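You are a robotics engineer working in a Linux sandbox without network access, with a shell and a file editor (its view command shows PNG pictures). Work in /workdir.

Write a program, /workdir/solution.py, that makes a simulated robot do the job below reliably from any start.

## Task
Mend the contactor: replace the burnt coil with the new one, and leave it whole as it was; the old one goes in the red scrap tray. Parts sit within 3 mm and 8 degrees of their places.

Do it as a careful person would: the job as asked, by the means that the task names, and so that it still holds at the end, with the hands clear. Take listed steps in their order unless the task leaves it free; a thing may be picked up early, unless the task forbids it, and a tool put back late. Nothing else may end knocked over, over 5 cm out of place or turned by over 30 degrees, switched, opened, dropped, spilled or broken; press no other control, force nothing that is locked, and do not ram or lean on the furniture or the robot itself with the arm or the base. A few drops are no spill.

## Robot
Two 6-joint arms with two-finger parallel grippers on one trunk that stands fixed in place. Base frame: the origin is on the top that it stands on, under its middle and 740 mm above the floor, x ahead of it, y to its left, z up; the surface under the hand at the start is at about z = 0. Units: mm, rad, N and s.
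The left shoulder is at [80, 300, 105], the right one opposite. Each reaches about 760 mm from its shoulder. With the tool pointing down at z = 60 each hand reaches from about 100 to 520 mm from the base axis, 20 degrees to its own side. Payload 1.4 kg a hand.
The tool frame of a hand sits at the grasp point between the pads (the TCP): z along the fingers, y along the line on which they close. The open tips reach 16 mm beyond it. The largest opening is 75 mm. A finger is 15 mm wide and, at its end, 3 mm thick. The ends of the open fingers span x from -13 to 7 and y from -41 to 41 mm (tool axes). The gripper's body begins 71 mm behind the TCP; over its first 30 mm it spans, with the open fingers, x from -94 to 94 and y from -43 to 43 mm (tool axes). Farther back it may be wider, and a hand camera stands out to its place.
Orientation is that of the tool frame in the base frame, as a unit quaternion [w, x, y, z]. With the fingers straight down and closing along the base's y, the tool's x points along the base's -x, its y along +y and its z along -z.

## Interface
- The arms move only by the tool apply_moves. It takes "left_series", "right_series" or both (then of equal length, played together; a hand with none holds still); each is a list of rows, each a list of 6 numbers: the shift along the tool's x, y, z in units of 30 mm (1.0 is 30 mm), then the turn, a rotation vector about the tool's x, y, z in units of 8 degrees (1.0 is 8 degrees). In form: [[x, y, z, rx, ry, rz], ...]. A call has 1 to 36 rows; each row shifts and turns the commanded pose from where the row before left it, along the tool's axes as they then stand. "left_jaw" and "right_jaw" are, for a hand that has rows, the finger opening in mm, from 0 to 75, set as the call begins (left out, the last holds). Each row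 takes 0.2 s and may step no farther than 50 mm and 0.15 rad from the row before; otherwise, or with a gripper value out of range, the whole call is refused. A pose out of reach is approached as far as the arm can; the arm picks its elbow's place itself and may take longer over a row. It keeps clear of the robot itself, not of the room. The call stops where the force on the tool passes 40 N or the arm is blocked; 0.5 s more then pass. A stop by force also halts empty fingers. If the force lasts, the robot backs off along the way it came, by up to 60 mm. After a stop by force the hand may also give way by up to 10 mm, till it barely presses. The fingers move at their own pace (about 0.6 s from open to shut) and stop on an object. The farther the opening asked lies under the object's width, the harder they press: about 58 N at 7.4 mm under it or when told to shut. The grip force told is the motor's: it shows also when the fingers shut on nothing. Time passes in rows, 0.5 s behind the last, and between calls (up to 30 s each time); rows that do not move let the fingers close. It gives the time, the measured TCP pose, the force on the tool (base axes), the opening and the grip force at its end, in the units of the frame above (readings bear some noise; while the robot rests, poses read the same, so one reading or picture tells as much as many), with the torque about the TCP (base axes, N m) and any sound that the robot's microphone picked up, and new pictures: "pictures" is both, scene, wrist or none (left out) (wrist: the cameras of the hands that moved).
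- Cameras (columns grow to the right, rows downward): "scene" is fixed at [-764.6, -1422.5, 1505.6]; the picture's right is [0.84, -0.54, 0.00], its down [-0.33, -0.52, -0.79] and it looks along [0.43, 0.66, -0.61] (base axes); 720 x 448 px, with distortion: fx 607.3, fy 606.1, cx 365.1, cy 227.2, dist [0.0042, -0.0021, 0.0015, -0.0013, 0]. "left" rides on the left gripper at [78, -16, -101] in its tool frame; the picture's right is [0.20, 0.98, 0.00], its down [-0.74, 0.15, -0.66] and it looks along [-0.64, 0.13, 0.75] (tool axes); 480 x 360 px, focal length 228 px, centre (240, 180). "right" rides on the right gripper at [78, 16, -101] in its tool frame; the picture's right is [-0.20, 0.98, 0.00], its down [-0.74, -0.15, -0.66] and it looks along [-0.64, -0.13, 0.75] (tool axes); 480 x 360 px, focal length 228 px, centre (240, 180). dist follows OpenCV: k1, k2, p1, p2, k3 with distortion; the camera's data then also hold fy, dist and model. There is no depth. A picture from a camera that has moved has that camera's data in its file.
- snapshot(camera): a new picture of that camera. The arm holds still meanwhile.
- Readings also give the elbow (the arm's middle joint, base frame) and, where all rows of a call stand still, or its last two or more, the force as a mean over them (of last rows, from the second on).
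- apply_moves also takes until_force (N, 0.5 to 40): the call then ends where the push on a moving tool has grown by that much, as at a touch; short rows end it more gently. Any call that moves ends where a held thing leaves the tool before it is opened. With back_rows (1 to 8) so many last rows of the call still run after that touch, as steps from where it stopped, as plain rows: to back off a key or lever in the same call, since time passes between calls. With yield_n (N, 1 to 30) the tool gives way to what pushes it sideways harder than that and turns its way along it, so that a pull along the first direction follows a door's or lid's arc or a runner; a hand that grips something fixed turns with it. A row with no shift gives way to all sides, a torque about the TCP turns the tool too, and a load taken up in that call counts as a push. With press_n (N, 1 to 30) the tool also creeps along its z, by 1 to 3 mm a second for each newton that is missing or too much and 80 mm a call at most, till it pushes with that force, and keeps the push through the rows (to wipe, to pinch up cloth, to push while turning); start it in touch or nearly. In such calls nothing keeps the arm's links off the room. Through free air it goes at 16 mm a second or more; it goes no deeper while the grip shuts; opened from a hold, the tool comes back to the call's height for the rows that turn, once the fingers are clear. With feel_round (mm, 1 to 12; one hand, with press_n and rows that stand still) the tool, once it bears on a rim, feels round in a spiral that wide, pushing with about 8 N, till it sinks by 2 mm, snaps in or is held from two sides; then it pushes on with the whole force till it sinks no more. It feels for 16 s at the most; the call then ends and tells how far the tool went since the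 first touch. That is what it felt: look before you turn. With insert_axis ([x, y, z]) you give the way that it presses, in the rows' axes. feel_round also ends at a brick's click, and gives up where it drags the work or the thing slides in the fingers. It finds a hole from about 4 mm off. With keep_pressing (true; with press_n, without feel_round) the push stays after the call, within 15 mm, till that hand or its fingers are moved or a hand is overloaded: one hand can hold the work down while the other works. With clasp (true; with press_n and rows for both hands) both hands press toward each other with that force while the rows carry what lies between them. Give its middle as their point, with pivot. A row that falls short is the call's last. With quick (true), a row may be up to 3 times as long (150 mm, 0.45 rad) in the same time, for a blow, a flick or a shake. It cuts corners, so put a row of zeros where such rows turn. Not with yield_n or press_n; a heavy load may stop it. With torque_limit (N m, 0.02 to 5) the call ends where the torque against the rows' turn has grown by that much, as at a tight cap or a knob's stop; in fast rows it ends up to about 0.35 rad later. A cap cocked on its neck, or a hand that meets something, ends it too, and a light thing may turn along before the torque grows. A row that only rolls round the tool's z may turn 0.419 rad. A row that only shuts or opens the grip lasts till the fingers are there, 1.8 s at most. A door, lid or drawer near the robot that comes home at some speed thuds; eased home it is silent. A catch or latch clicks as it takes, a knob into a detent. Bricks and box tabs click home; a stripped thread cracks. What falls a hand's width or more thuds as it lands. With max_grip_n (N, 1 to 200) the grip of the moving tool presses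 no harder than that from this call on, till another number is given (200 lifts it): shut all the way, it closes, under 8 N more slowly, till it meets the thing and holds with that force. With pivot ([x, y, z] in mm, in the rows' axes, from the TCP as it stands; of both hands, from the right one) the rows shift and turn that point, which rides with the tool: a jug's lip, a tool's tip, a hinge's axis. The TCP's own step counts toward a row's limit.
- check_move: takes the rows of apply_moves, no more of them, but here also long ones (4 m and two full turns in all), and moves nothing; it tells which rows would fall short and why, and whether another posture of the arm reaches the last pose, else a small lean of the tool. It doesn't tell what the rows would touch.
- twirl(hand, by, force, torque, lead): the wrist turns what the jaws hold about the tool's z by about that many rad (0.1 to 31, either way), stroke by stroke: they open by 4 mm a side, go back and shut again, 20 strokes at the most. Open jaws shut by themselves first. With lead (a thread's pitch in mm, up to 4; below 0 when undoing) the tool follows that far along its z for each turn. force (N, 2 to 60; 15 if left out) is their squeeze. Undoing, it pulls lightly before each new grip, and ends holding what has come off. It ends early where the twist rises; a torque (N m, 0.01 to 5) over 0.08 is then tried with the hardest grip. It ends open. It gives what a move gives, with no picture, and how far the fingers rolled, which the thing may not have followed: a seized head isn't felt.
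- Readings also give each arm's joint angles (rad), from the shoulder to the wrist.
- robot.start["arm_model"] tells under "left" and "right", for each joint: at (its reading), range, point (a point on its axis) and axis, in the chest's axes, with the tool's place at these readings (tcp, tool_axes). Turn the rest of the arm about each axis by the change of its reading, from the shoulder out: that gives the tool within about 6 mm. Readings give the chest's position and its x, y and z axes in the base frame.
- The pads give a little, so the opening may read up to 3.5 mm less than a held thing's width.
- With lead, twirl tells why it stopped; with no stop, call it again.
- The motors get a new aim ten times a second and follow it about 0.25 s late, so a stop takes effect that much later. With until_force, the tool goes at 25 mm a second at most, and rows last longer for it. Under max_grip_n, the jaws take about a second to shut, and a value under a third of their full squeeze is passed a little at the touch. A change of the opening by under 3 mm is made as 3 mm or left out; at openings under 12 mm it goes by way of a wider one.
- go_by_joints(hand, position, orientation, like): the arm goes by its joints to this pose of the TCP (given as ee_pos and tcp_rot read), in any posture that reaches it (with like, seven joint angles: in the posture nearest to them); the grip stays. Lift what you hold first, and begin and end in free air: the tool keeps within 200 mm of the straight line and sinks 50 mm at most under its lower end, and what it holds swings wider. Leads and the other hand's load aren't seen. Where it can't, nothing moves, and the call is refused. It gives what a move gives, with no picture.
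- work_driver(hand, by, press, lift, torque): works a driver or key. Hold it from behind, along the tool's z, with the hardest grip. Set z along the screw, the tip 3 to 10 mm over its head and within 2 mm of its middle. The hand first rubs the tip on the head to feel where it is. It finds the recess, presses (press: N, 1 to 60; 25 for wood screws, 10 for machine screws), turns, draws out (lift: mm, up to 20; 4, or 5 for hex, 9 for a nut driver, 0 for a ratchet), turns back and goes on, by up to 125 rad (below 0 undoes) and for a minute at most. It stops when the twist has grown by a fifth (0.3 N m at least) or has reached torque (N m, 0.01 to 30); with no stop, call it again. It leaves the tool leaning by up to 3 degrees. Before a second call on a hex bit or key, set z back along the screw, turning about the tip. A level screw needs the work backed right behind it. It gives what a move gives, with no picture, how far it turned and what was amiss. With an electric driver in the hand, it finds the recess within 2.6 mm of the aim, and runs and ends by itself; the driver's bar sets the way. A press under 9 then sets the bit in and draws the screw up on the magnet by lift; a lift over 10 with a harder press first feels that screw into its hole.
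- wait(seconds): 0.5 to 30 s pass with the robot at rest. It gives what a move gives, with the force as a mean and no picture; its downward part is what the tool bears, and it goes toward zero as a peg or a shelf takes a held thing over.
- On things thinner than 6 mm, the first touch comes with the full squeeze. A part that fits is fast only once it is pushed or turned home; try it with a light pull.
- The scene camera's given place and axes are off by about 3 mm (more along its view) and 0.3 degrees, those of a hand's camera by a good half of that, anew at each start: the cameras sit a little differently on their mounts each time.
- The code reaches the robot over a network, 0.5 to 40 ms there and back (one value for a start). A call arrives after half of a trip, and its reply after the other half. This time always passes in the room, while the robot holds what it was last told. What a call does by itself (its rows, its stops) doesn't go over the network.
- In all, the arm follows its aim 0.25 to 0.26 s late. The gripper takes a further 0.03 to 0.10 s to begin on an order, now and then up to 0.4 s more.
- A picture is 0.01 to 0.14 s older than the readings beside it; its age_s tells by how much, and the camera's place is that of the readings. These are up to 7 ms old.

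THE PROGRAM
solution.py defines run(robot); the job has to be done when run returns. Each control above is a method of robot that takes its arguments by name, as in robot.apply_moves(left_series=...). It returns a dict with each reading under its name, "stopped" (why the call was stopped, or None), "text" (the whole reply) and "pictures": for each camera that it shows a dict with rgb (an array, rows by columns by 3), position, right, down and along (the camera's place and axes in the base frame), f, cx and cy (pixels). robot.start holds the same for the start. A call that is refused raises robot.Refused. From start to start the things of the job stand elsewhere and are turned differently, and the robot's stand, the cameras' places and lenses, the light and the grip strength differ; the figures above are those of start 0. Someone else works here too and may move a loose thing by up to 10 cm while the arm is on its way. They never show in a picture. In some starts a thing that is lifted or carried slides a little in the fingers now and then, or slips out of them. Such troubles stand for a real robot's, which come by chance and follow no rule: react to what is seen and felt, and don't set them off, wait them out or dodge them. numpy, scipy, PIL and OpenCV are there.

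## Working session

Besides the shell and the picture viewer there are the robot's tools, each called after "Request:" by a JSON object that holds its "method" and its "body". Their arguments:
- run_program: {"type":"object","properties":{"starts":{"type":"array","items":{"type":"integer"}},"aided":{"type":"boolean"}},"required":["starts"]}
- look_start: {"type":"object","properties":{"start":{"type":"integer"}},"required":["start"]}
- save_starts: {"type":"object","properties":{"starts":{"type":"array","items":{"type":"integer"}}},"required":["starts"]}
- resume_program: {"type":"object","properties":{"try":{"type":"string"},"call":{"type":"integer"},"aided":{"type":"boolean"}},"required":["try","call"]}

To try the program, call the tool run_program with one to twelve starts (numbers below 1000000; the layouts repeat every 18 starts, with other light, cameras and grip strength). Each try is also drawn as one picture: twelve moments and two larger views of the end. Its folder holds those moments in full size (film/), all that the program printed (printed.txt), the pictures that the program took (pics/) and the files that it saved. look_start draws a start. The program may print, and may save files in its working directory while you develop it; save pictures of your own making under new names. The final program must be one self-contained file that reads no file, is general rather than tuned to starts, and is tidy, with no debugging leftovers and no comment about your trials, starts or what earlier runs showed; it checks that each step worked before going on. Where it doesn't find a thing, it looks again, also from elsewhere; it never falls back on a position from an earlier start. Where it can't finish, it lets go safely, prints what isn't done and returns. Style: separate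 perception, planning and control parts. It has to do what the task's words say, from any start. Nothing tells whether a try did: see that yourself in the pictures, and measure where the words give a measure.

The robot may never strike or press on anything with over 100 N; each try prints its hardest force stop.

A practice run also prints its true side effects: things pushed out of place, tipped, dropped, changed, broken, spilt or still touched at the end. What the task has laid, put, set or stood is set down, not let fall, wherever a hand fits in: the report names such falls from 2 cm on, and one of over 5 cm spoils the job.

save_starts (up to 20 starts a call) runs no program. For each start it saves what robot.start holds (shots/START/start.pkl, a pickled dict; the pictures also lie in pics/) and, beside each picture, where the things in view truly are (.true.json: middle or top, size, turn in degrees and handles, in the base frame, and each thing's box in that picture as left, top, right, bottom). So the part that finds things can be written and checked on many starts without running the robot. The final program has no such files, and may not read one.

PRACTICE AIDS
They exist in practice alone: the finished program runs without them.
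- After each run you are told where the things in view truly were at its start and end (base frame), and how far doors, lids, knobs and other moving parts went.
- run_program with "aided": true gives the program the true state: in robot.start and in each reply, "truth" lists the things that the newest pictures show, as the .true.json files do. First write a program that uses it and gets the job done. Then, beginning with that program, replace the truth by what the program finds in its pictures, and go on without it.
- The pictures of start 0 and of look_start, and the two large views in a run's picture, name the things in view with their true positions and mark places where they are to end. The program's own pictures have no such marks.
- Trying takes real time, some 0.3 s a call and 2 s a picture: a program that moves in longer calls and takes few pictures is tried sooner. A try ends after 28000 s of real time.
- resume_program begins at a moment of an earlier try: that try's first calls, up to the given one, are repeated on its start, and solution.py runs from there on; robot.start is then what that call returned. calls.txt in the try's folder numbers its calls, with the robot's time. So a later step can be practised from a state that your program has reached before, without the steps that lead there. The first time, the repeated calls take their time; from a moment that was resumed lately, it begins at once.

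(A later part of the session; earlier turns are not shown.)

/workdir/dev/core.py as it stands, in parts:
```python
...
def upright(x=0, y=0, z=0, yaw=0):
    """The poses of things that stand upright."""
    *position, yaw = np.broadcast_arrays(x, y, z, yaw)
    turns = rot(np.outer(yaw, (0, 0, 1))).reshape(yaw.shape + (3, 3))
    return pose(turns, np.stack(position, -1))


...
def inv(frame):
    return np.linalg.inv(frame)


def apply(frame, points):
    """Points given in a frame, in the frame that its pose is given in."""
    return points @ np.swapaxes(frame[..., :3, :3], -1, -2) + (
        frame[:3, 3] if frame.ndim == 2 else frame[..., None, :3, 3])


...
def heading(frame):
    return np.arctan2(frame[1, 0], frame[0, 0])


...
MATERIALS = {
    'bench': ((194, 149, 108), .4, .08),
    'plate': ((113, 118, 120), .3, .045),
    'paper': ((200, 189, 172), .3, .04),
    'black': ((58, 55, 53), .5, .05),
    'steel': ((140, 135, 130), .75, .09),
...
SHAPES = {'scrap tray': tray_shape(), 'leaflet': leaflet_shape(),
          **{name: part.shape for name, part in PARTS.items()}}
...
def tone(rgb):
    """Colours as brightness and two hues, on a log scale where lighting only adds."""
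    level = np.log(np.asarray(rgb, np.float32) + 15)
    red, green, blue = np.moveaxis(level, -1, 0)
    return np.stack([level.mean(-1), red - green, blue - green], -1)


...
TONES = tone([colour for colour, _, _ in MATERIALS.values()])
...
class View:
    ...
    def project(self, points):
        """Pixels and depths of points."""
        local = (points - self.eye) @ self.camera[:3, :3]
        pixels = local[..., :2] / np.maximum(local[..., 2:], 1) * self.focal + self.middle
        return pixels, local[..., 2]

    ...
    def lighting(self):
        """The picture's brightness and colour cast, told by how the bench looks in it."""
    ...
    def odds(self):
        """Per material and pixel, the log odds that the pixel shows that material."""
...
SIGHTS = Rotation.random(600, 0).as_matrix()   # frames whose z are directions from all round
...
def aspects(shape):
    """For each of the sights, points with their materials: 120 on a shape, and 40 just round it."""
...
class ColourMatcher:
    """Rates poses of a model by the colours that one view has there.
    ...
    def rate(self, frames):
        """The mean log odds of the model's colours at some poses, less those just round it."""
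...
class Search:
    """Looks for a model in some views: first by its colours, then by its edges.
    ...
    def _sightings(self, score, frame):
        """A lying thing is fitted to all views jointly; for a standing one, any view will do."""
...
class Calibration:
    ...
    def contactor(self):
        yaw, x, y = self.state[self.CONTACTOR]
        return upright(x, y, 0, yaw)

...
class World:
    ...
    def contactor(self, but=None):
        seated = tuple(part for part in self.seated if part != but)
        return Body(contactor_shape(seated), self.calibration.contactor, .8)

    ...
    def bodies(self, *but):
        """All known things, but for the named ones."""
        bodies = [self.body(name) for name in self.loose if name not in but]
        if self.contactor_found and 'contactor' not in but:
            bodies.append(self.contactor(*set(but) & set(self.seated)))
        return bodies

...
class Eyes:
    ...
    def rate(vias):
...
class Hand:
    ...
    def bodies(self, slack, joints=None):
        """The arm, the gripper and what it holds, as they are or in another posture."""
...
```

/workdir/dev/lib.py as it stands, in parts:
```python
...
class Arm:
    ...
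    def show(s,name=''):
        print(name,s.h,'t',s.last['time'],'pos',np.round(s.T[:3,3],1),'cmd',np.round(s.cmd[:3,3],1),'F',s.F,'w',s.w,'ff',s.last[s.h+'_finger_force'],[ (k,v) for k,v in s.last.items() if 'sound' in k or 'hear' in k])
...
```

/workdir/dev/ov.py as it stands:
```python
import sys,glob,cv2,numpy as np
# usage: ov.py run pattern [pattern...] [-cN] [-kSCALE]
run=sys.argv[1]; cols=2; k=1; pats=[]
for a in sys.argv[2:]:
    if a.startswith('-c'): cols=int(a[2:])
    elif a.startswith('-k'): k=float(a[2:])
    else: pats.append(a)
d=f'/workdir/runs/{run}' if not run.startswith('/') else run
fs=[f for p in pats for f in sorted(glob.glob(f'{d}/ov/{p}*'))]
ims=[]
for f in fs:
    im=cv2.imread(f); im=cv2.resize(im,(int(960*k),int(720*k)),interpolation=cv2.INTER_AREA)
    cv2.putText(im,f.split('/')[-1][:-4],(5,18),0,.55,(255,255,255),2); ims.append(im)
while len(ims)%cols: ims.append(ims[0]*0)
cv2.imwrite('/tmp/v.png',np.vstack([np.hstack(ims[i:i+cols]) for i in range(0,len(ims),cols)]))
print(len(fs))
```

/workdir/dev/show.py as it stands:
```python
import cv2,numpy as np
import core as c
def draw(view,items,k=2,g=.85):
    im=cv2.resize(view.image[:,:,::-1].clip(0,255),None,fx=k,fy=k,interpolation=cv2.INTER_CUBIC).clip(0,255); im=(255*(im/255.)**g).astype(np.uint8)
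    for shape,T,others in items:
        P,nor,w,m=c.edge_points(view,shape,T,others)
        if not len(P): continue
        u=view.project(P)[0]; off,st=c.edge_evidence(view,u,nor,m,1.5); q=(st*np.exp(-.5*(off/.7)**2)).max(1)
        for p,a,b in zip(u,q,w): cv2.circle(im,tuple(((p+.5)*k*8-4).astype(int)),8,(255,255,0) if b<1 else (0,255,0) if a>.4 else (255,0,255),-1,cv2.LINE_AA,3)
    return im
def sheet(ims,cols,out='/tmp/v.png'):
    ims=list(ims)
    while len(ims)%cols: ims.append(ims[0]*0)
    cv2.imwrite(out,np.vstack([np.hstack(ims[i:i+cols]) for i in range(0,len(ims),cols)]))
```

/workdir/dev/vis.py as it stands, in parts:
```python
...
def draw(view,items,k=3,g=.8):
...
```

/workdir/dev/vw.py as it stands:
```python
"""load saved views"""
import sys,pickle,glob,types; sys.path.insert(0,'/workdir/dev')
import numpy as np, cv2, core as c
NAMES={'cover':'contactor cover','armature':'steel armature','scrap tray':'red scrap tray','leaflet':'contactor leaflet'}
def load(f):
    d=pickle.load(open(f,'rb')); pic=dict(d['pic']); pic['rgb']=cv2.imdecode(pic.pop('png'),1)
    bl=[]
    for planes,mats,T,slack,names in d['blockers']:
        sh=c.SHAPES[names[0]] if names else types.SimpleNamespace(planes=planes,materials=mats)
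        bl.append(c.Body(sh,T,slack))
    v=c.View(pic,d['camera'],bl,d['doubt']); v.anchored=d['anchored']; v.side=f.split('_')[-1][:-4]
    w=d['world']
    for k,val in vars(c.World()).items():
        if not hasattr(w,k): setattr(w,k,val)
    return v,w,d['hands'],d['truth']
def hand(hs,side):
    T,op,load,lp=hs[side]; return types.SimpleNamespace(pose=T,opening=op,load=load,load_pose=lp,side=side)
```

View /tmp/v.png

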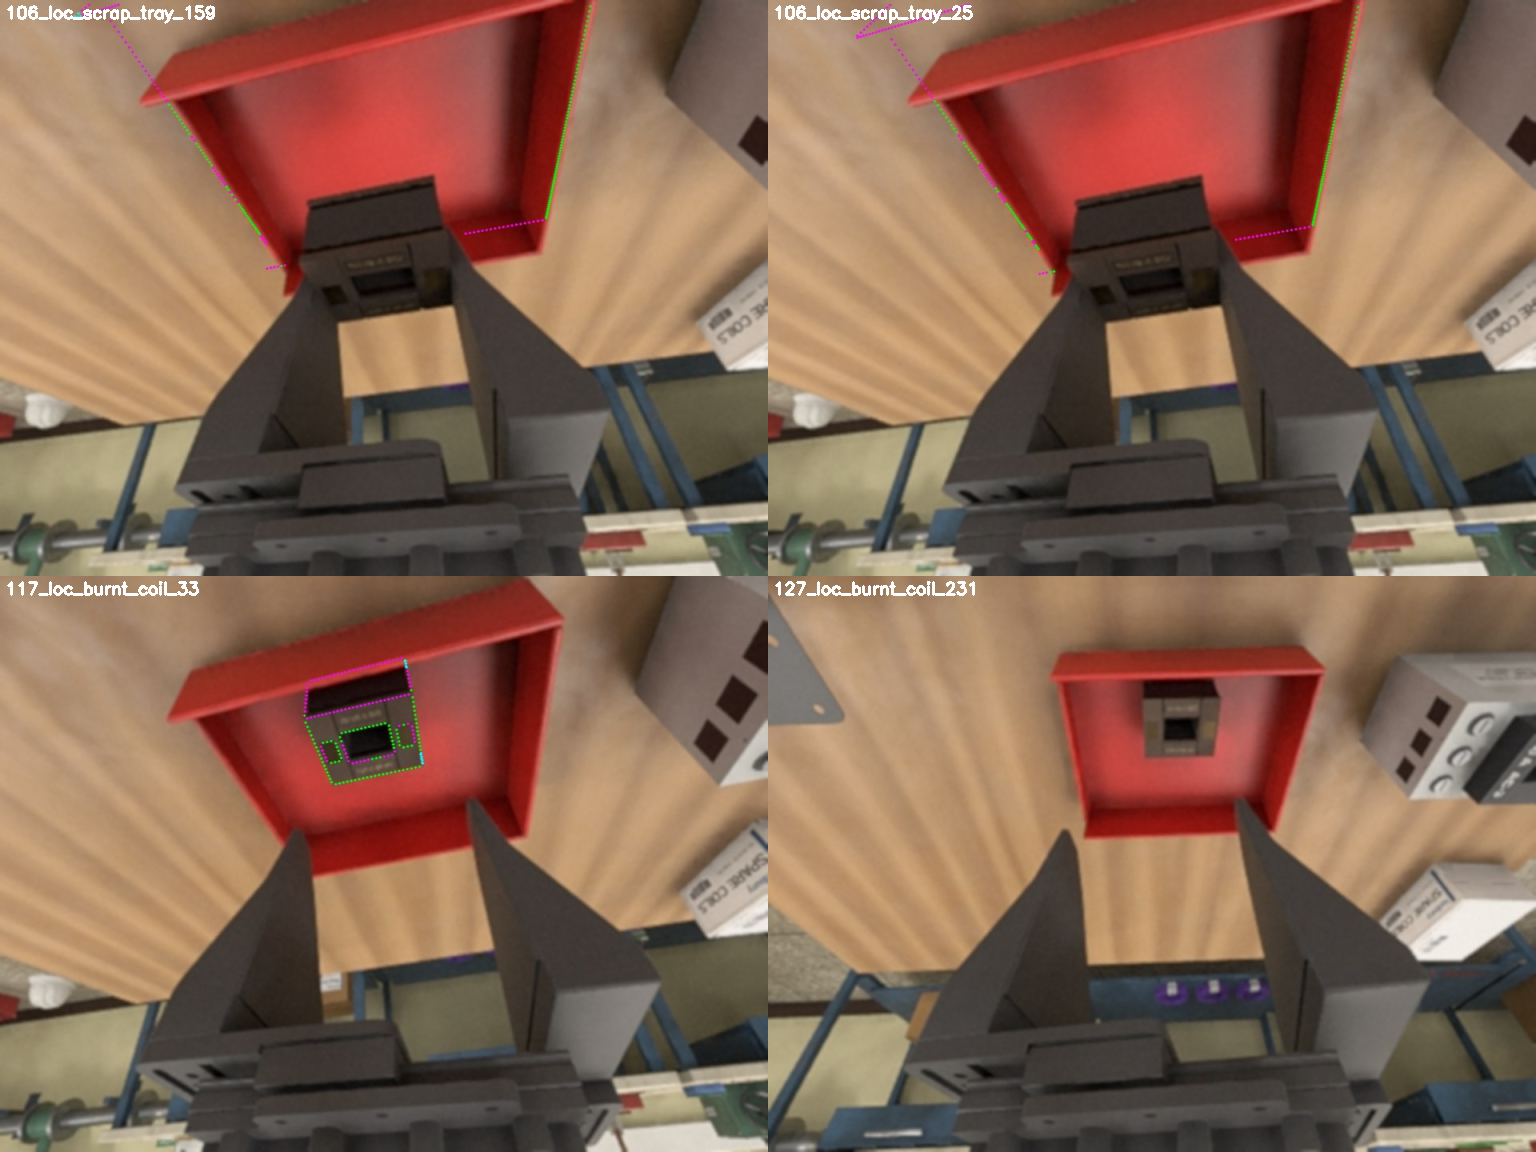

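```bash
cd /workdir/dev && export OMP_NUM_THREADS=1 OPENBLAS_NUM_THREADS=1 && cat > t3.py <<'E'
import pickle,glob,sys,numpy as np,cv2,types
import core as c, vw, show
from core import *
np.set_printoptions(precision=2,suppress=True,linewidth=200)
M=list(MATERIALS)
g='/workdir/runs/025_start5/vw/117_right.pkl'
v,w,h,t=vw.load(g); sh=SHAPES['burnt coil']
T=upright(322.47,-403.29,1.39,np.radians(90.4))
ground=[b._replace(slack=0) for b in w.bodies('burnt coil','leaflet')]
cm=ColourMatcher(v,sh,[],ground)
frames=T[None]
towards=(v.eye-apply(frames,sh.centre[None]))@frames[:,:3,:3]
sight=(towards[:,0]@SIGHTS[:,:,2].T).argmax(1)
points,materials=(x[sight] for x in aspects(sh))
pixels,depth=v.project(apply(frames,points))
col,row=np.moveaxis(np.clip(pixels+1.5,0,v.size+1).astype(int),2,0)
o=cm.odds[materials,row,col][0]; vis=(depth<cm.depth[row,col]+5)[0]
print(cm.rate(frames),vis.mean(),v.lighting())
tn=tone(v.image[row[0]-1,col[0]-1])-v.lighting()
for m in set(materials[0,:120]):
    for top in (0,1):
        k=np.flatnonzero((materials[0,:120]==m)&((points[0,:120,2]>29.9)==top))
        if len(k): print(M[m],'top' if top else 'side',len(k),o[k].mean(),np.percentile(tn[k],(15,50,85),axis=0).T.ravel(),TONES[m])
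print('ring',o[120:].clip(0).mean())
g='/workdir/runs/025_start5/vw/106_right.pkl'
v,w,h,t=vw.load(g); Ct=pickle.load(open(g,'rb'))['C']; sh=SHAPES['scrap tray']
T=w.calibration.contactor@inv(Ct)@upright(*t['red scrap tray']['centre'][:2],0,heading(Ct))
S=Search([v],sh,w.bodies('scrap tray'))
print(inv(T)@w.loose['scrap tray'])
ims=[]
for F in (T@upright(-9,-3),w.loose['scrap tray'],T@upright(-10,20)):
    s=S._sightings(0,F)[0]; print((inv(T)@s.match.pose)[:3,3],s.score,s.match.quality,s.match.support,s.merit)
    ims.append(show.draw(v,[(sh,s.match.pose,w.bodies('scrap tray'))],2))
cv2.imwrite('/tmp/v.png',np.hstack(ims[:2]))
E
python t3.py
```

```text
[0.21] 1.0 [-0.14 -0.02  0.03]
burnt side 45 -1.7241479 [ 3.33  3.73  4.59  0.35  0.52  1.1  -0.14 -0.11 -0.04] [ 3.93  0.18 -0.13]
burnt top 51 1.1419345 [ 4.32  4.42  4.52  0.19  0.2   0.29 -0.22 -0.17 -0.16] [ 3.93  0.18 -0.13]
hole top 19 2.463865 [ 3.06  3.44  4.06  0.09  0.14  0.2  -0.14 -0.09 -0.04] [ 3.42  0.13 -0.07]
brass top 5 -0.39259663 [ 4.03  4.23  4.27  0.21  0.22  0.23 -0.39 -0.36 -0.32] [ 4.35  0.21 -0.85]
ring 0.0
[[ 1.    0.   -0.   -9.96]
 [-0.    1.   -0.01  4.15]
 [ 0.    0.01  1.   -0.87]
 [ 0.    0.    0.    1.  ]]
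[-8.96 -3.53 -1.78] 1.3045136 0.6018171639265327 302.0 4.589130143028706
[-8.88 -0.64 -3.25] 1.0805584 0.3151949889940311 288.0 2.7933160952706366
[-8.3  16.62 -3.  ] 1.3482506 0.4035843695663471 197.0 3.449733996801499
```

View /tmp/v.png

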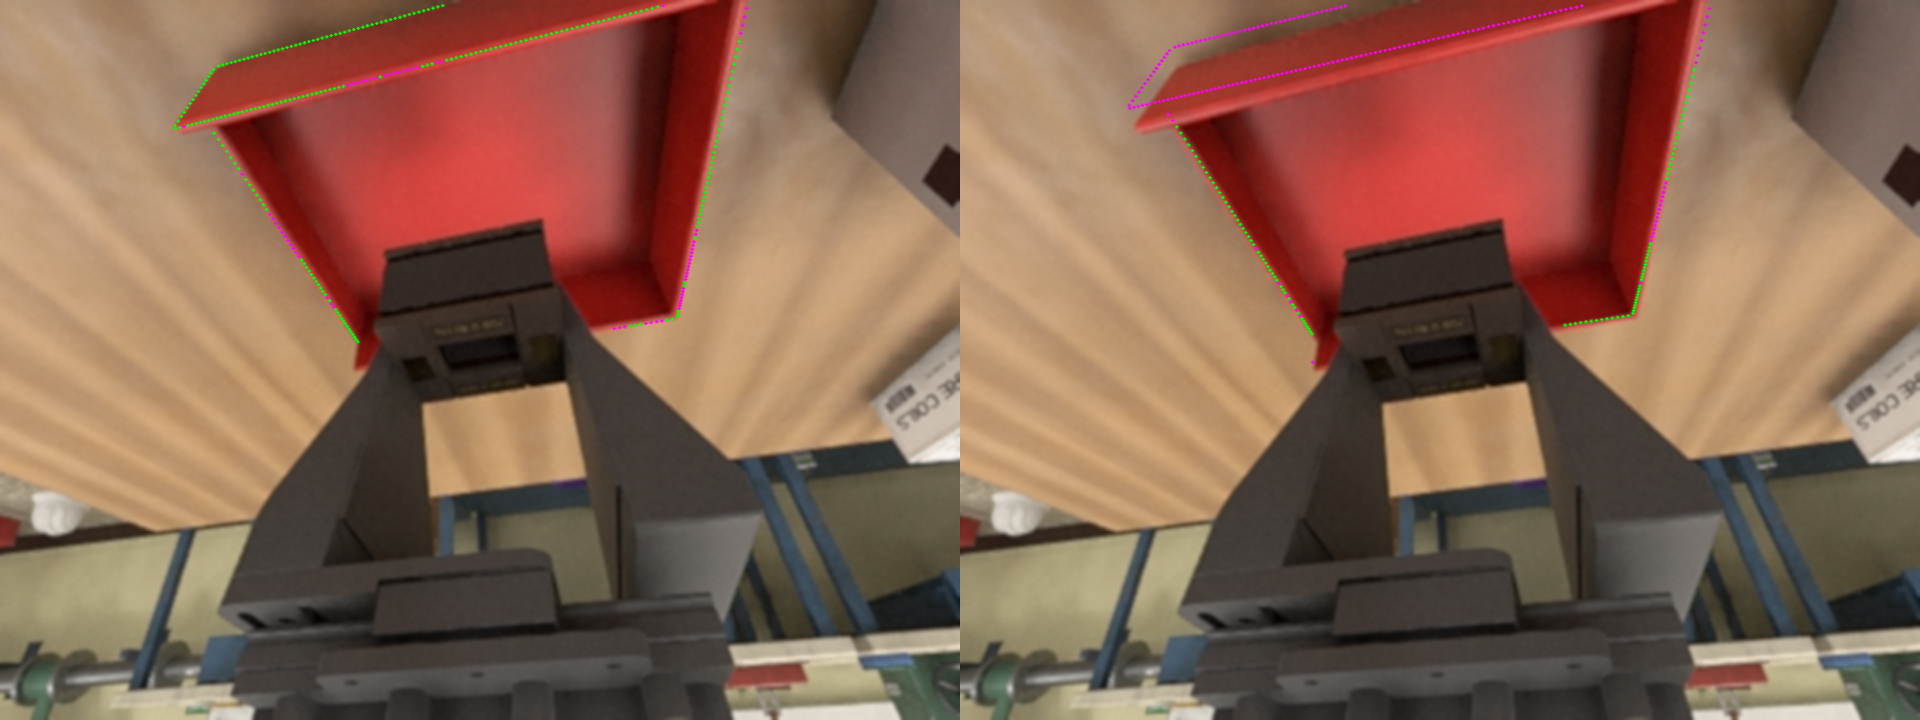

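```bash
cd /workdir && grep -h TROUBLE runs/025_start15/log.txt | cut -c1-120; dev/ar 025_start15 1 8 12 190 | head -60
```

```text
[158 t 322.6]          TROUBLE Trouble('the armature slipped out of the fingers')
[304 t 605.0]        TROUBLE Trouble('the right arm does not reach there')
[311 t 629.8]        TROUBLE Trouble('the place for the cover is not free')
[151] move right 4r d=[ 0.16 -5.08 -3.85] -> [ 231.6 -350.2 64.6] F[-0.6 1.2 0.1] w38.0 g0.1 
[152] move right 7r d=[ 4.26 0.8 18.33] -> [ 232.7 -350.6 49.9] F[-0.1 0.5 2. ] w38.0 g0.0 
[153] move right 6r d=[ 2.13 -0.08 13.15] -> [ 232.4 -350.1 36.6] F[0.7 0. 0.6] w38.0 g0.0 
[154] move right 6r d=[ 2.27 0.51 13.13] -> [ 232.6 -350.2 23.4] F[-0.4 -0.2 1.7] w38.0 g0.1 
[155] refine armature q 0.73 n 134 rel [ 0.19 0.38 -0.02] [0.1 0.69 0.54] ERR [-1.2 -1.2 -0. ] yaw -0.1
[156] move right 4r d=[-1.52 -0.47 -1.2 ] -> [ 232.8 -349.2 23.6] F[0. 0. 0.7] w38.0 g0.0 
[157] move right 4r d=[ 0. 0. -0.] {'right_jaw': 10.0} -> [ 232.6 -349. 23.6] F[-1.2 -0.6 0.2] w19.8 g55.5 
[158] move right 6r d=[ -6.66 -0.76 -34.65] -> [ 232.9 -348.7 52.9] F[ 0.9 -0.1 -1.1] w9.9 g0.1 STOP stopped in row 6 (right hand): the held thing left the tool; the commanded pose is now th
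[158] TROUBLE Trouble('the armature slipped out of the fingers')
[158] > recover
[159] move left 4r d=[-0.04 -0.28 -2.5 ] -> [205.5 401.8 181.4] F[ 1.1 -0.3 -0.2] w74.9 g0.0 
[160] move right 4r d=[-1.83 -0.87 -1.35] -> [ 232.9 -348.7 52.8] F[-0.5 -0.5 0.4] w9.9 g0.0 
[161] move right 11r d=[ -17.74 -0.06 -105.51] -> [ 234. -349.6 159.1] F[-0.8 0.7 -1.4] w9.9 g0.1 
[161] > hunt armature
[161] > look_round 0
[163] move right 21r d=[27.96 28.09 8.16] -> [ 211.5 -331.4 151.2] F[ 1.3 -0.5 0.4] w9.9 g0.0 
[166] move right 18r d=[-23.96 -29.71 -1.02] -> [ 216.6 -368.6 151.9] F[-0.3 -0.3 -1.6] w9.9 g0.1 
[168] locate armature fallen r228 merit 5.6 score 4.18 q 0.58 n 257 [ 236.51 -356.56 8.78] yaw -5.8 tilt 89.8 up [-0.01 1. -0. ] ERR [-5.6 -1.2 -1.3] yaw -0.4 6.0s
[168] > choose armature bench
[168] transfers ['armature', 'bench'] 4 plans 3.2s
[168] plan cost 46.2 right w23 grip-tilt 90 bench target [229.78 -63.59 9.85] yaw 150.0 tilt 90.0
[168] plan cost 46.5 right w23 grip-tilt 90 bench target [165.66 -29.47 9.85] yaw 120.0 tilt 90.0
[170] move right 4r d=[-0. 0. 0.] {'right_jaw': 41.0} -> [ 216.6 -368.7 151.9] F[-0.8 0. -0.8] w41.0 g0.1 
```

```bash
cd /workdir && dev/ar 025_start15 2 8 12 200 | head -50; grep -i -n "tray" runs/025_start15/log.txt | cut -c1-200 | head -20; cd dev; python - <<'E'
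import pickle,glob
last=None
for f in sorted(glob.glob('/workdir/runs/025_start15/vw/*.pkl')):
    t=pickle.load(open(f,'rb'))['truth'].get('red scrap tray')
    if t and (last is None or t['centre']!=last): print(f[-14:],t['centre'],t['yaw']); last=t['centre']
    if t: seen=f
E
```

```text
[296] move right 7r d=[ 2.55 0.46 15.32] -> [ 380.6 -468.2 83.3] F[-0.1 -0.3 -0.3] w74.9 g0.1 
[297] move right 7r d=[ 2.6 -0.26 13.62] -> [ 380.2 -467.9 68.9] F[0.1 0.8 1. ] w74.9 g0.2 
[298] move right 6r d=[ 2.25 -0.15 13.06] -> [ 379.5 -468.5 55.3] F[-1. 0.8 0.3] w74.9 g0.2 
[299] refine cover q 0.52 n 554 rel [-0.13 -0.52 -0.56] [-0.38 -0.15 -0.32] ERR [-7.8 -4.9 -0.1] yaw -0.1
[300] move right 4r d=[ 0. 0. -0.] {'right_jaw': 48.0} -> [ 379.4 -468.6 55.3] F[ 0.4 -0.3 1.1] w57.8 g56.2 
[301] move right 7r d=[-10.05 0.68 -40.98] -> [ 380.4 -468.4 86.2] F[-0.5 -0.7 0.2] w57.4 g54.3 
[301] > fit_in right
[301] > peek 101 right
[303] move right 24r d=[ 200.97 146. -118.93] -> [ 202.4 -281.2 180.6] F[ 0.5 -0.4 -0.6] w57.4 g53.8 
[304] held cover TrueSLID q 0.23 n 539 change [ 0.02 -6.78 -0.46] [ 1.08 0.27 -28.19] rel [ 7.71 -80.06 99.09] [ 0.03 -7.02 -0.39] ERR [14.3 0.9 3.8] yaw -0.4
[304] TROUBLE Trouble('the right arm does not reach there')
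[304] > recover
[305] move left 4r d=[-2.51 3.33 -2.32] -> [199.2 398.7 191.5] F[ 0.2 0.4 -0.1] w74.9 g0.0 
[306] move right 4r d=[-4.24 -1.7 0.49] -> [ 202.6 -281.2 180.6] F[ 0.2 0.1 -3. ] w57.4 g53.3 
[306] > unload right
[307] held cover True q 0.33 n 446 change [-0.02 0.08 -0.18] [ 0.1 -0.01 -0.25] rel [ 7.43 -80.54 99.04] [-0.13 -6.91 -0.49] ERR [14.1 -0.4 3.8] yaw -0.5
[307] unloadings [] 2 plans 5.4s
[307] plan cost 4.1 right w58 grip-tilt 3 bench target [207.23 -51. 0. ] yaw 60.0 tilt 0.0
[307] plan cost 6.8 right w58 grip-tilt 3 bench target [207.23 39. 0. ] yaw 60.0 tilt 0.0
[308] > put_down bench right
[309] move right 33r d=[-145.95 257.27 94.06] -> [204.1 -49.9 109.7] F[ 0.4 0.2 -1.6] w57.4 g53.6 
[310] held cover True q 0.36 n 439 change [-0.12 -0.11 -0.01] [ 0.01 -0.06 -0.18] rel [ 0.87 146.21 24.62] [-0.92 0.82 59.68] ERR [ 9.1 12.1 2.7] yaw -0.3
[310] > check_spot cover
[310] bare False 198/252 of 5040
[311] locate scrap tray standing r129 merit 2.8 score 0.60 q 0.58 n 50 [ 233.25 -479.41 -0.05] yaw -179.0 tilt 0.1 up [-0. 0. 1.] ERR [16.5 -8.6 -0. ] yaw -0.2 0.7s
[311] TROUBLE Trouble('the place for the cover is not free')
[311] > recover
[312] move left 4r d=[ 0.71 0.85 -0.68] -> [199. 398.9 191.5] F[0.1 0.2 0.8] w74.9 g0.0 
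[313] move right 4r d=[-1.35 -2.21 -3.96] -> [204.2 -50.3 109.1] F[ 0.8 -0.8 -2.2] w57.4 g53.8 
[314] move right 5r d=[-0.39 -0.04 -8.91] -> [204.9 -49.7 116.1] F[-0.9 -2.4 -2.4] w57.4 g53.6 
[314] > unload right
[315] held cover True q 0.39 n 440 change [-0.02 -0.08 0.01] [ 0.04 -0.06 0.14] rel [ 1.96 146.92 30.59] [-0.98 0.87 59.66] ERR [10.2 11.9 1.6] yaw -0.3
[315] unloadings [] 2 plans 0.0s
[315] plan cost 6.9 right w58 grip-tilt 3 bench target [ 387. -440.86 0. ] yaw -60.0 tilt 0.0
[315] plan cost 7.6 right w58 grip-tilt 3 bench target [207. 69.14 0. ] yaw -30.0 tilt 0.0
[316] > put_down bench right
15:[  5 t  10.3]    locate scrap tray standing r419 merit 3.4 score 0.90 q 0.88 n 27 [ 222.18 -464.75   -2.11] yaw 180.0 tilt 0.3 up [ 0. -0.  1.] ERR [-2.4  3.5 -2.1] yaw -0.4 2.0s
231:[ 86 t 184.0]  > bring burnt coil scrap tray
232:[ 86 t 184.0]    > take burnt coil scrap tray
233:[ 86 t 184.0]      > approach burnt coil scrap tray
234:[ 86 t 184.0]        > choose burnt coil scrap tray
235:[ 86 t 184.0]          transfers ['burnt coil', 'scrap tray'] 9 plans 0.8s
236:[ 86 t 184.0]            plan cost 4.9 right w46 grip-tilt 15 scrap tray target [ 222.18 -464.77    0.89] yaw -90.0 tilt 0.3
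237:[ 86 t 184.0]            plan cost 4.9 right w46 grip-tilt 10 scrap tray target [ 222.18 -464.77    0.89] yaw -90.0 tilt 0.3
272:[100 t 211.4]    > put_down scrap tray right
279:[102 t 220.1]      > check_tray right
280:[102 t 220.1]        > look_at scrap tray right
281:[102 t 220.1]          locate scrap tray standing r25 merit 4.7 score 1.30 q 0.64 n 253 [ 227.35 -471.68   -4.56] yaw 179.4 tilt 0.8 up [ 0.01 -0.01  1.  ] ERR [ 4.2 -2.5 -4.6] yaw -0.9 1.0s
282:[102 t 220.1]          locate scrap tray standing r159 merit 4.7 score 1.30 q 0.64 n 253 [ 227.35 -471.68   -4.56] yaw 179.4 tilt 0.8 up [ 0.01 -0.01  1.  ] ERR [ 4.2 -2.5 -4.6] yaw -0.9 1.1s
865:[311 t 629.8]        locate scrap tray standing r129 merit 2.8 score 0.60 q 0.58 n 50 [ 233.25 -479.41   -0.05] yaw -179.0 tilt 0.1 up [-0.  0.  1.] ERR [16.5 -8.6 -0. ] yaw -0.2 0.7s
w/000_left.pkl [220.0, -470.0, 20.0] -90.0
/304_right.pkl [209.0, -470.0, 20.0] -89.0
```

```bash
cd /workdir && python dev/ov.py 025_start15 '304_held' '310_held' -c2 -k.8; dev/ar 025_start0 $(grep TROUBLE runs/025_start0/log.txt | grep -n "cannot go" | cut -d: -f1 | head -1) 5 8 200 | head -40
```

```text
2
[124] move right 9r d=[-14.92 1.25 -69.35] -> [ 319.3 -222.5 91. ] F[-0.3 0.3 -0.8] w64.1 g0.1 
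[125] locate burnt coil fallen r33 merit 5.1 score 1.78 q 0.64 n 197 [ 331.41 -217.27 2.82] yaw -90.3 tilt 0.2 up [0. 0. 1.] ERR [ 0.3 0.2 -0.1] yaw 0.1 3.3s
[125] > choose new coil contactor
[125] transfers ['new coil', 'contactor'] 9 plans 0.2s
[125] plan cost 11.6 left w46 grip-tilt 15 contactor target [308.32 52.36 31. ] yaw -179.4 tilt 0.0
[125] plan cost 11.7 left w46 grip-tilt 10 contactor target [308.32 52.36 31. ] yaw -179.4 tilt 0.0
[126] move right 18r d=[ 192.09 -23.59 -140.4 ] -> [ 199.2 -396.1 179.6] F[ 0.3 -0.2 -1.4] w64.1 g0.0 
[128] move left 4r d=[0. 0. 0.] {'left_jaw': 64.0} -> [203.6 398.2 183.7] F[ 1. -0.7 1.4] w64.1 g0.0 
[129] move left 28r d=[-151.7 -245.71 168.25] -> [ 83.7 162.2 78.2] F[0.4 0. 1.1] w64.1 g0.1 REACH
[129] TROUBLE Trouble('the left arm cannot go where it should')
[129] > recover
[130] move left 4r d=[-0.92 0.73 -0.22] -> [ 83.7 162.1 77.7] F[-0.5 0. 0.1] w64.1 g0.1 
[131] move left 9r d=[-23.19 -1.94 -78.44] -> [ 85.6 161.8 155.2] F[ 0.1 0.2 -1.2] w64.1 g0.0 
[132] move right 4r d=[-1.95 -2.59 -0.35] -> [ 199.5 -397.1 182.5] F[ 0.2 0.2 -1.5] w64.1 g0.1 
[132] > choose new coil contactor
[132] transfers ['new coil', 'contactor'] 9 plans 0.2s
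[132] plan cost 11.7 left w46 grip-tilt 15 contactor target [308.32 52.36 31. ] yaw -179.4 tilt 0.0
[132] plan cost 12.0 left w46 grip-tilt 5 contactor target [308.32 52.36 31. ] yaw -179.4 tilt 0.0
[133] check left hand would fall short: row 1, 2, 3 (row 1: the arm would meet the robot's body; short by 5.0 mm and 0.0 rad; another posture of the arm reaches the last pose)
[133] NOT feasible
[134] check left hand would fall short: row 1, 2, 3 (row 1: the arm would meet the robot's body; short by 5.0 mm and 0.0 rad; no clear posture reaches the last pose from here; it does with the tool tu
[134] NOT feasible
[134] transfers ['new coil', 'contactor'] 6 plans 0.2s
[134] plan cost 12.5 left w46 grip-tilt 5 contactor target [308.32 52.36 31. ] yaw -179.4 tilt 0.0
[134] plan cost 12.6 left w46 grip-tilt 0 contactor target [308.32 52.36 31. ] yaw -179.4 tilt 0.0
[135] check left hand would fall short: row 1, 2, 3 (row 1: the arm would meet the robot's body; short by 4.0 mm and 0.017 rad; another posture of the arm reaches the last pose)
[135] NOT feasible
[136] check left hand would fall short: row 1, 2, 3 (row 1: the arm would meet the robot's body; short by 4.0 mm and 0.017 rad; no clear posture reaches the last pose from here; it does with the tool 
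[136] NOT feasible
[136] transfers ['new coil', 'contactor'] 12 plans 0.6s
[136] plan cost 13.1 left w46 grip-tilt 25 contactor target [308.32 52.36 31. ] yaw -179.4 tilt 0.0
[136] plan cost 13.8 left w46 grip-tilt 30 contactor target [308.32 52.36 31. ] yaw -179.4 tilt 0.0
[137] check left hand would fall short: row 1, 2, 3 (row 1: the arm would meet the robot's body; short by 5.0 mm and 0.017 rad; another posture of the arm reaches the last pose)
[137] NOT feasible
```

View /tmp/v.png

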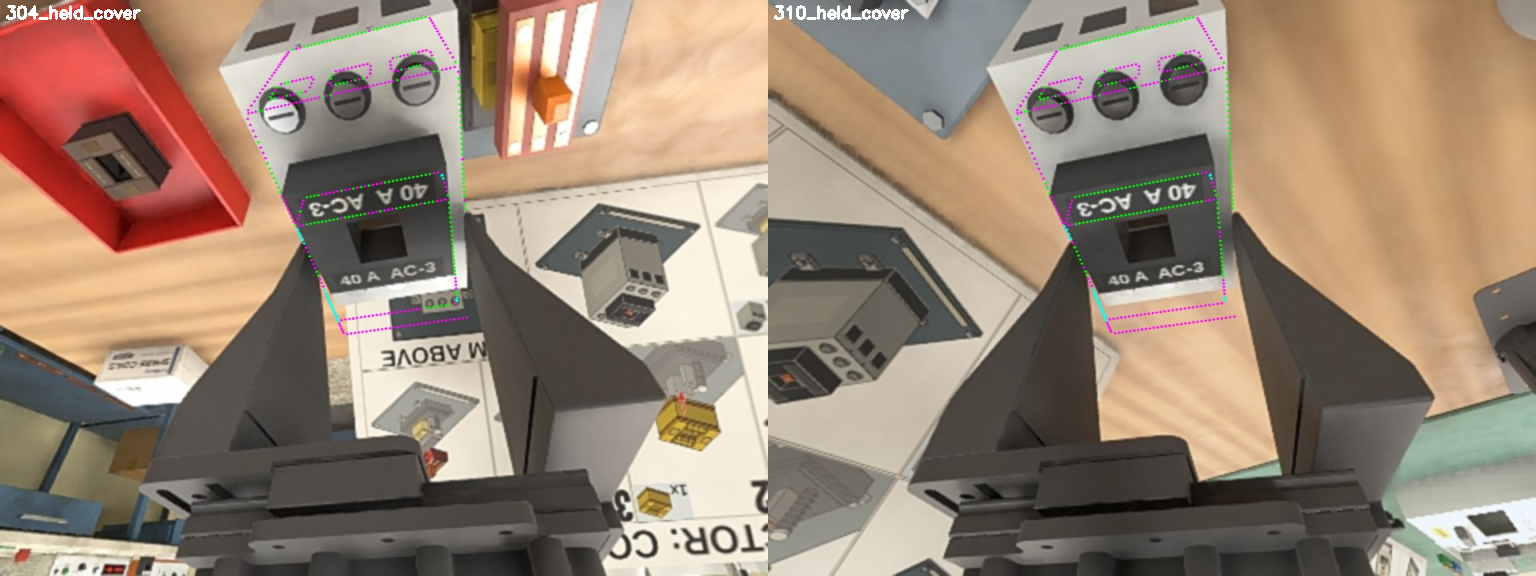

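```bash
cd /workdir && dev/lg 025_start0 137 156 150 | grep -v -E "NOT feas|> feasible|transfers" | head -40; echo; dev/ar 025_start32 $(grep TROUBLE runs/025_start32/log.txt | grep -n "did not close" | cut -d: -f1 | head -1) 16 0 200 | head -50
```

```text
[137] check left hand would fall short: row 1, 2, 3 (row 1: the arm would meet the robot's body; short by 5.0 mm and 0.017 rad; another posture of the
[138] check left hand would fall short: row 1, 2, 3 (row 1: the arm would meet the robot's body; short by 5.0 mm and 0.017 rad; no clear posture reach
[138] plan cost 14.8 left w46 grip-tilt 35 contactor target [308.32 52.36 31. ] yaw -179.4 tilt 0.0
[138] plan cost 16.0 left w46 grip-tilt 40 contactor target [308.32 52.36 31. ] yaw -179.4 tilt 0.0
[139] check left hand would fall short: row 1, 2, 3 (row 1: the arm would meet the robot's body; short by 5.0 mm and 0.017 rad; another posture of the
[140] check left hand would fall short: row 1, 2, 3 (row 1: the arm would meet the robot's body; short by 5.0 mm and 0.017 rad; no clear posture reach
[140] plan cost 21.9 right w38 grip-tilt 35 bench target [158.32 82.36 0. ] yaw 30.0 tilt 0.0
[140] plan cost 23.5 right w38 grip-tilt 30 bench target [158.32 112.36 0. ] yaw 30.0 tilt 0.0
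[141] move left 27r d=[207.08 234.99 -93.54] -> [208.2 401. 182.4] F[-0.7 -0.4 0.2] w64.1 g0.0 
[143] move right 4r d=[0. 0. 0.] {'right_jaw': 56.0} -> [ 199.6 -396.9 182.5] F[-0.8 -0.2 -1.2] w56.0 g0.1 
[144] move right 31r d=[-464.57 383.72 403.25] -> [ 89.1 146.6 75.5] F[1.2 1.1 0.7] w56.0 g0.2 
[145] view right a=False q=0.00 n=0 innov [0. 0. 0.] [0. 0. 0.] None
[145] locate new coil standing r25 merit 5.2 score 1.57 q 0.66 n 342 [ 82.49 148.78 4.84] yaw -53.5 tilt 1.1 up [-0.02 0.01 1. ] ERR [-4.8 3.4 4.9] ya
[145] locate new coil standing r159 merit 5.2 score 1.57 q 0.66 n 342 [ 82.48 148.78 4.83] yaw -53.4 tilt 1.1 up [-0.02 0.01 1. ] ERR [-4.8 3.4 4.9] y
[145] > choose new coil contactor
[145] plan cost 8.3 right w46 grip-tilt 30 contactor target [308.32 52.36 31. ] yaw 0.6 tilt 0.0
[145] plan cost 8.3 right w46 grip-tilt 35 contactor target [308.32 52.36 31. ] yaw 0.6 tilt 0.0
[147] move right 4r d=[ 0. -0. -0.] {'right_jaw': 64.0} -> [ 88.7 146.8 75.5] F[0.3 0.6 0.2] w64.1 g0.1 
[148] move right 5r d=[ -2.62 8.67 -11.73] -> [ 83.4 138.1 73.8] F[ 0.5 -1.1 -1.7] w64.1 g0.0 
[149] view right a=False q=0.00 n=0 innov [0. 0. 0.] [0. 0. 0.] None
[149] locate new coil standing r25 merit 4.8 score 1.55 q 0.60 n 320 [ 82.49 149.48 5.89] yaw -53.4 tilt 1.2 up [-0.02 0.01 1. ] ERR [-4.8 4.1 6. ] ya
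[149] locate new coil standing r159 merit 4.8 score 1.56 q 0.60 n 320 [ 82.52 149.48 5.92] yaw -53.5 tilt 1.3 up [-0.02 0.01 1. ] ERR [-4.7 4.1 6. ] y
[150] > feel_down
[151] move right 9r d=[14.23 -2.21 21.02] -> [ 83.5 139.6 61.9] F[-0.1 0.1 1.6] w64.1 g0.0 
[152] move right 6r d=[ 6.52 -0.29 10.79] -> [ 83.3 138.5 48.4] F[-0.4 -0.2 0.8] w64.1 g0.0 
[153] move right 6r d=[6.48 0.48 9.42] -> [ 82.9 137.3 38.2] F[0.7 0.3 0.7] w64.1 g0.0 
[154] move right 6r d=[6.51 0.62 9.73] -> [ 83. 137.3 26. ] F[-0.5 0. 0.9] w64.1 g0.0 
[155] view right a=False q=0.00 n=0 innov [0. 0. 0.] [0. 0. 0.] None
[155] refine new coil q 0.66 n 327 rel [ 0.19 0.92 -1.46] [0.23 0.06 0.05] ERR [-5.6 3.8 4.5] yaw 0.0
[156] move right 4r d=[-1.35 -0.76 -4.8 ] -> [ 84. 135.2 25.5] F[ 0. -0.7 0.1] w64.1 g0.1 
[156] > grasp new coil 46

[127] move right 13r d=[-44.73 -37.41 9.09] -> [ 356.3 -244.8 150. ] F[-1.7 -0.9 -1.4] w10.1 g0.1 
[129] locate armature fallen r228 merit 5.7 score 4.01 q 0.60 n 247 [ 348.67 -207.3 9.97] yaw -92.0 tilt 89.9 up [-0. -1. -0.] ERR [ 2.1 -1.5 -0. ] yaw -0.2 7.1s
[129] > choose armature bench
[129] transfers ['armature', 'bench'] 4 plans 2.8s
[129] plan cost 45.7 right w23 grip-tilt 90 bench target [ 381.69 -185.75 9.85] yaw -60.0 tilt 90.0
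[129] plan cost 46.4 right w23 grip-tilt 90 bench target [ 381.69 -185.75 9.85] yaw -60.0 tilt 90.0
[131] move right 4r d=[0. 0. 0.] {'right_jaw': 41.0} -> [ 356.2 -244.2 149.9] F[-2.3 -1.6 -0.5] w41.3 g0.0 
[132] move right 31r d=[ 5.06 87.87 94.78] -> [ 357.2 -204. 58.6] F[0.4 0.8 0.9] w41.3 g0.0 
[133] locate armature fallen r30 merit 4.1 score 2.09 q 0.37 n 333 [ 347.81 -207.83 9.81] yaw -92.2 tilt 89.9 up [-0. -1. -0.] ERR [-50.1 -13.4 -0.2] yaw -4.4 2.3s
[135] move right 6r d=[ 2.68 -1.35 9.57] -> [ 356.2 -203.8 50.5] F[ 0.4 0.5 -0.1] w41.3 g0.0 
[136] move right 5r d=[-0.93 -0.05 7.89] -> [ 356.2 -205.2 42.6] F[ 0.6 -1.1 -0.2] w41.3 g0.0 
[137] refine armature q 0.07 n 144 rel [-1.9 0.58 0.55] [-0.5 -0.15 0.55] ERR [-51.4 -15.2 0.5] yaw -4.5
[138] move right 5r d=[ 3.56 -0.95 7.88] -> [ 355.1 -204.6 34.1] F[ 1.1 -0.8 1. ] w41.3 g0.1 
[139] move right 5r d=[-1.95 1.28 9.41] -> [ 356.2 -205.2 26.8] F[-0.4 -1.1 0.6] w41.3 g0.1 
[140] refine armature q 0.07 n 158 rel [-0.15 0.63 1.02] [ 0.08 -0.53 -0.8 ] ERR [-49.9 -14.6 0.4] yaw -2.9
[141] move right 4r d=[0. 0. 0.] {'right_jaw': 13.0} -> [ 355.9 -205. 26.4] F[ 0.5 -0.2 1.1] w13.3 g0.0 
[141] TROUBLE Trouble('the fingers did not close on the armature')
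[141] > recover
```

```bash
cd /workdir && grep -h " refine " runs/02[1-5]*/log.txt | sed -E 's/.*refine (.*) q ([0-9.]+) n ([0-9]+).*(ERR.*)?/\2 \3 \1/' | sort -n | awk '{print}' | head -24; grep -h " refine " runs/02[1-5]*/log.txt | wc -l; cat dev/heldcheck.py | head -50
```

```text
0.07 144 armature
0.07 158 armature
0.26 349 new coil
0.30 250 new coil
0.42 168 new coil
0.43 284 new coil
0.44 572 cover
0.45 322 new coil
0.45 533 cover
0.46 325 new coil
0.47 192 burnt coil
0.47 344 new coil
0.47 535 cover
0.48 161 armature
0.49 205 armature
0.50 138 armature
0.50 586 cover
0.51 127 armature
0.51 377 contact carrier
0.51 523 cover
0.52 117 armature
0.52 150 armature
0.52 244 new coil
0.52 247 burnt coil
225
"""heldcheck.py run call: redo measure_held from the gripped pose"""
from vw import *
np.set_printoptions(precision=1,suppress=True,linewidth=200)
import show
def redo(f,draw=None):
    v,w,hs,truth=load(f); d=pickle.load(open(f,'rb')); h=hand(hs,v.side)
    if not h.load: return
    h.gripped_at=d['gripped'][v.side]; g0=h.gripped_at
    class H: 
        held_pose=property(lambda s:s.pose@s.load_pose)
    hh=H(); vars(hh).update(vars(h)); eyes=c.Eyes(None,w,{})
    before=hh.held_pose; seen=[]
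    tr,ft=c.track,c.fit
    def track(*a,**k):
        m=tr(*a,**k); seen.append(m); return m
    c.track=track
    r=eyes.measure_held(hh,v); c.track=tr
    sh=c.SHAPES[h.load]; tw=c.twist_between(before,hh.held_pose,c.apply(before,sh.centre)); R=hh.pose[:3,:3]
    t=truth.get(NAMES.get(h.load,h.load)); e=''
    if t and d['C'] is not None:
        e=c.apply(c.inv(w.calibration.contactor)@hh.held_pose,sh.centre)-c.apply(c.inv(d['C']),np.array(t['centre'])); e=f'err {e} tilt {np.degrees(c.slant(hh.held_pose)):.1f} true {t.get("tilt")}'
    print(f.split('runs/')[1],h.load,r,'SLID' if hh.gripped_at is not g0 else '',[f'{m.quality:.2f}/{m.support:.0f}' for m in seen],np.degrees(tw[:3]@R),tw[3:]@R,e)
    if draw is not None:
        v.blockers=[b for b in v.blockers if b.shape is not sh]; draw.append(show.draw(v,[(sh,hh.held_pose,w.bodies())],2))
if __name__=='__main__':
    ims=[]
    for a in sys.argv[1:]:
        run,n=a.split(':')
        for f in glob.glob(f'/workdir/runs/{run}/vw/{int(n):03d}_*'): redo(f,ims)
    while len(ims)%2: ims.append(ims[0]*0)
    cv2.imwrite('/tmp/v.png',np.vstack([np.hstack(ims[i:i+2]) for i in range(0,len(ims),2)]))
```

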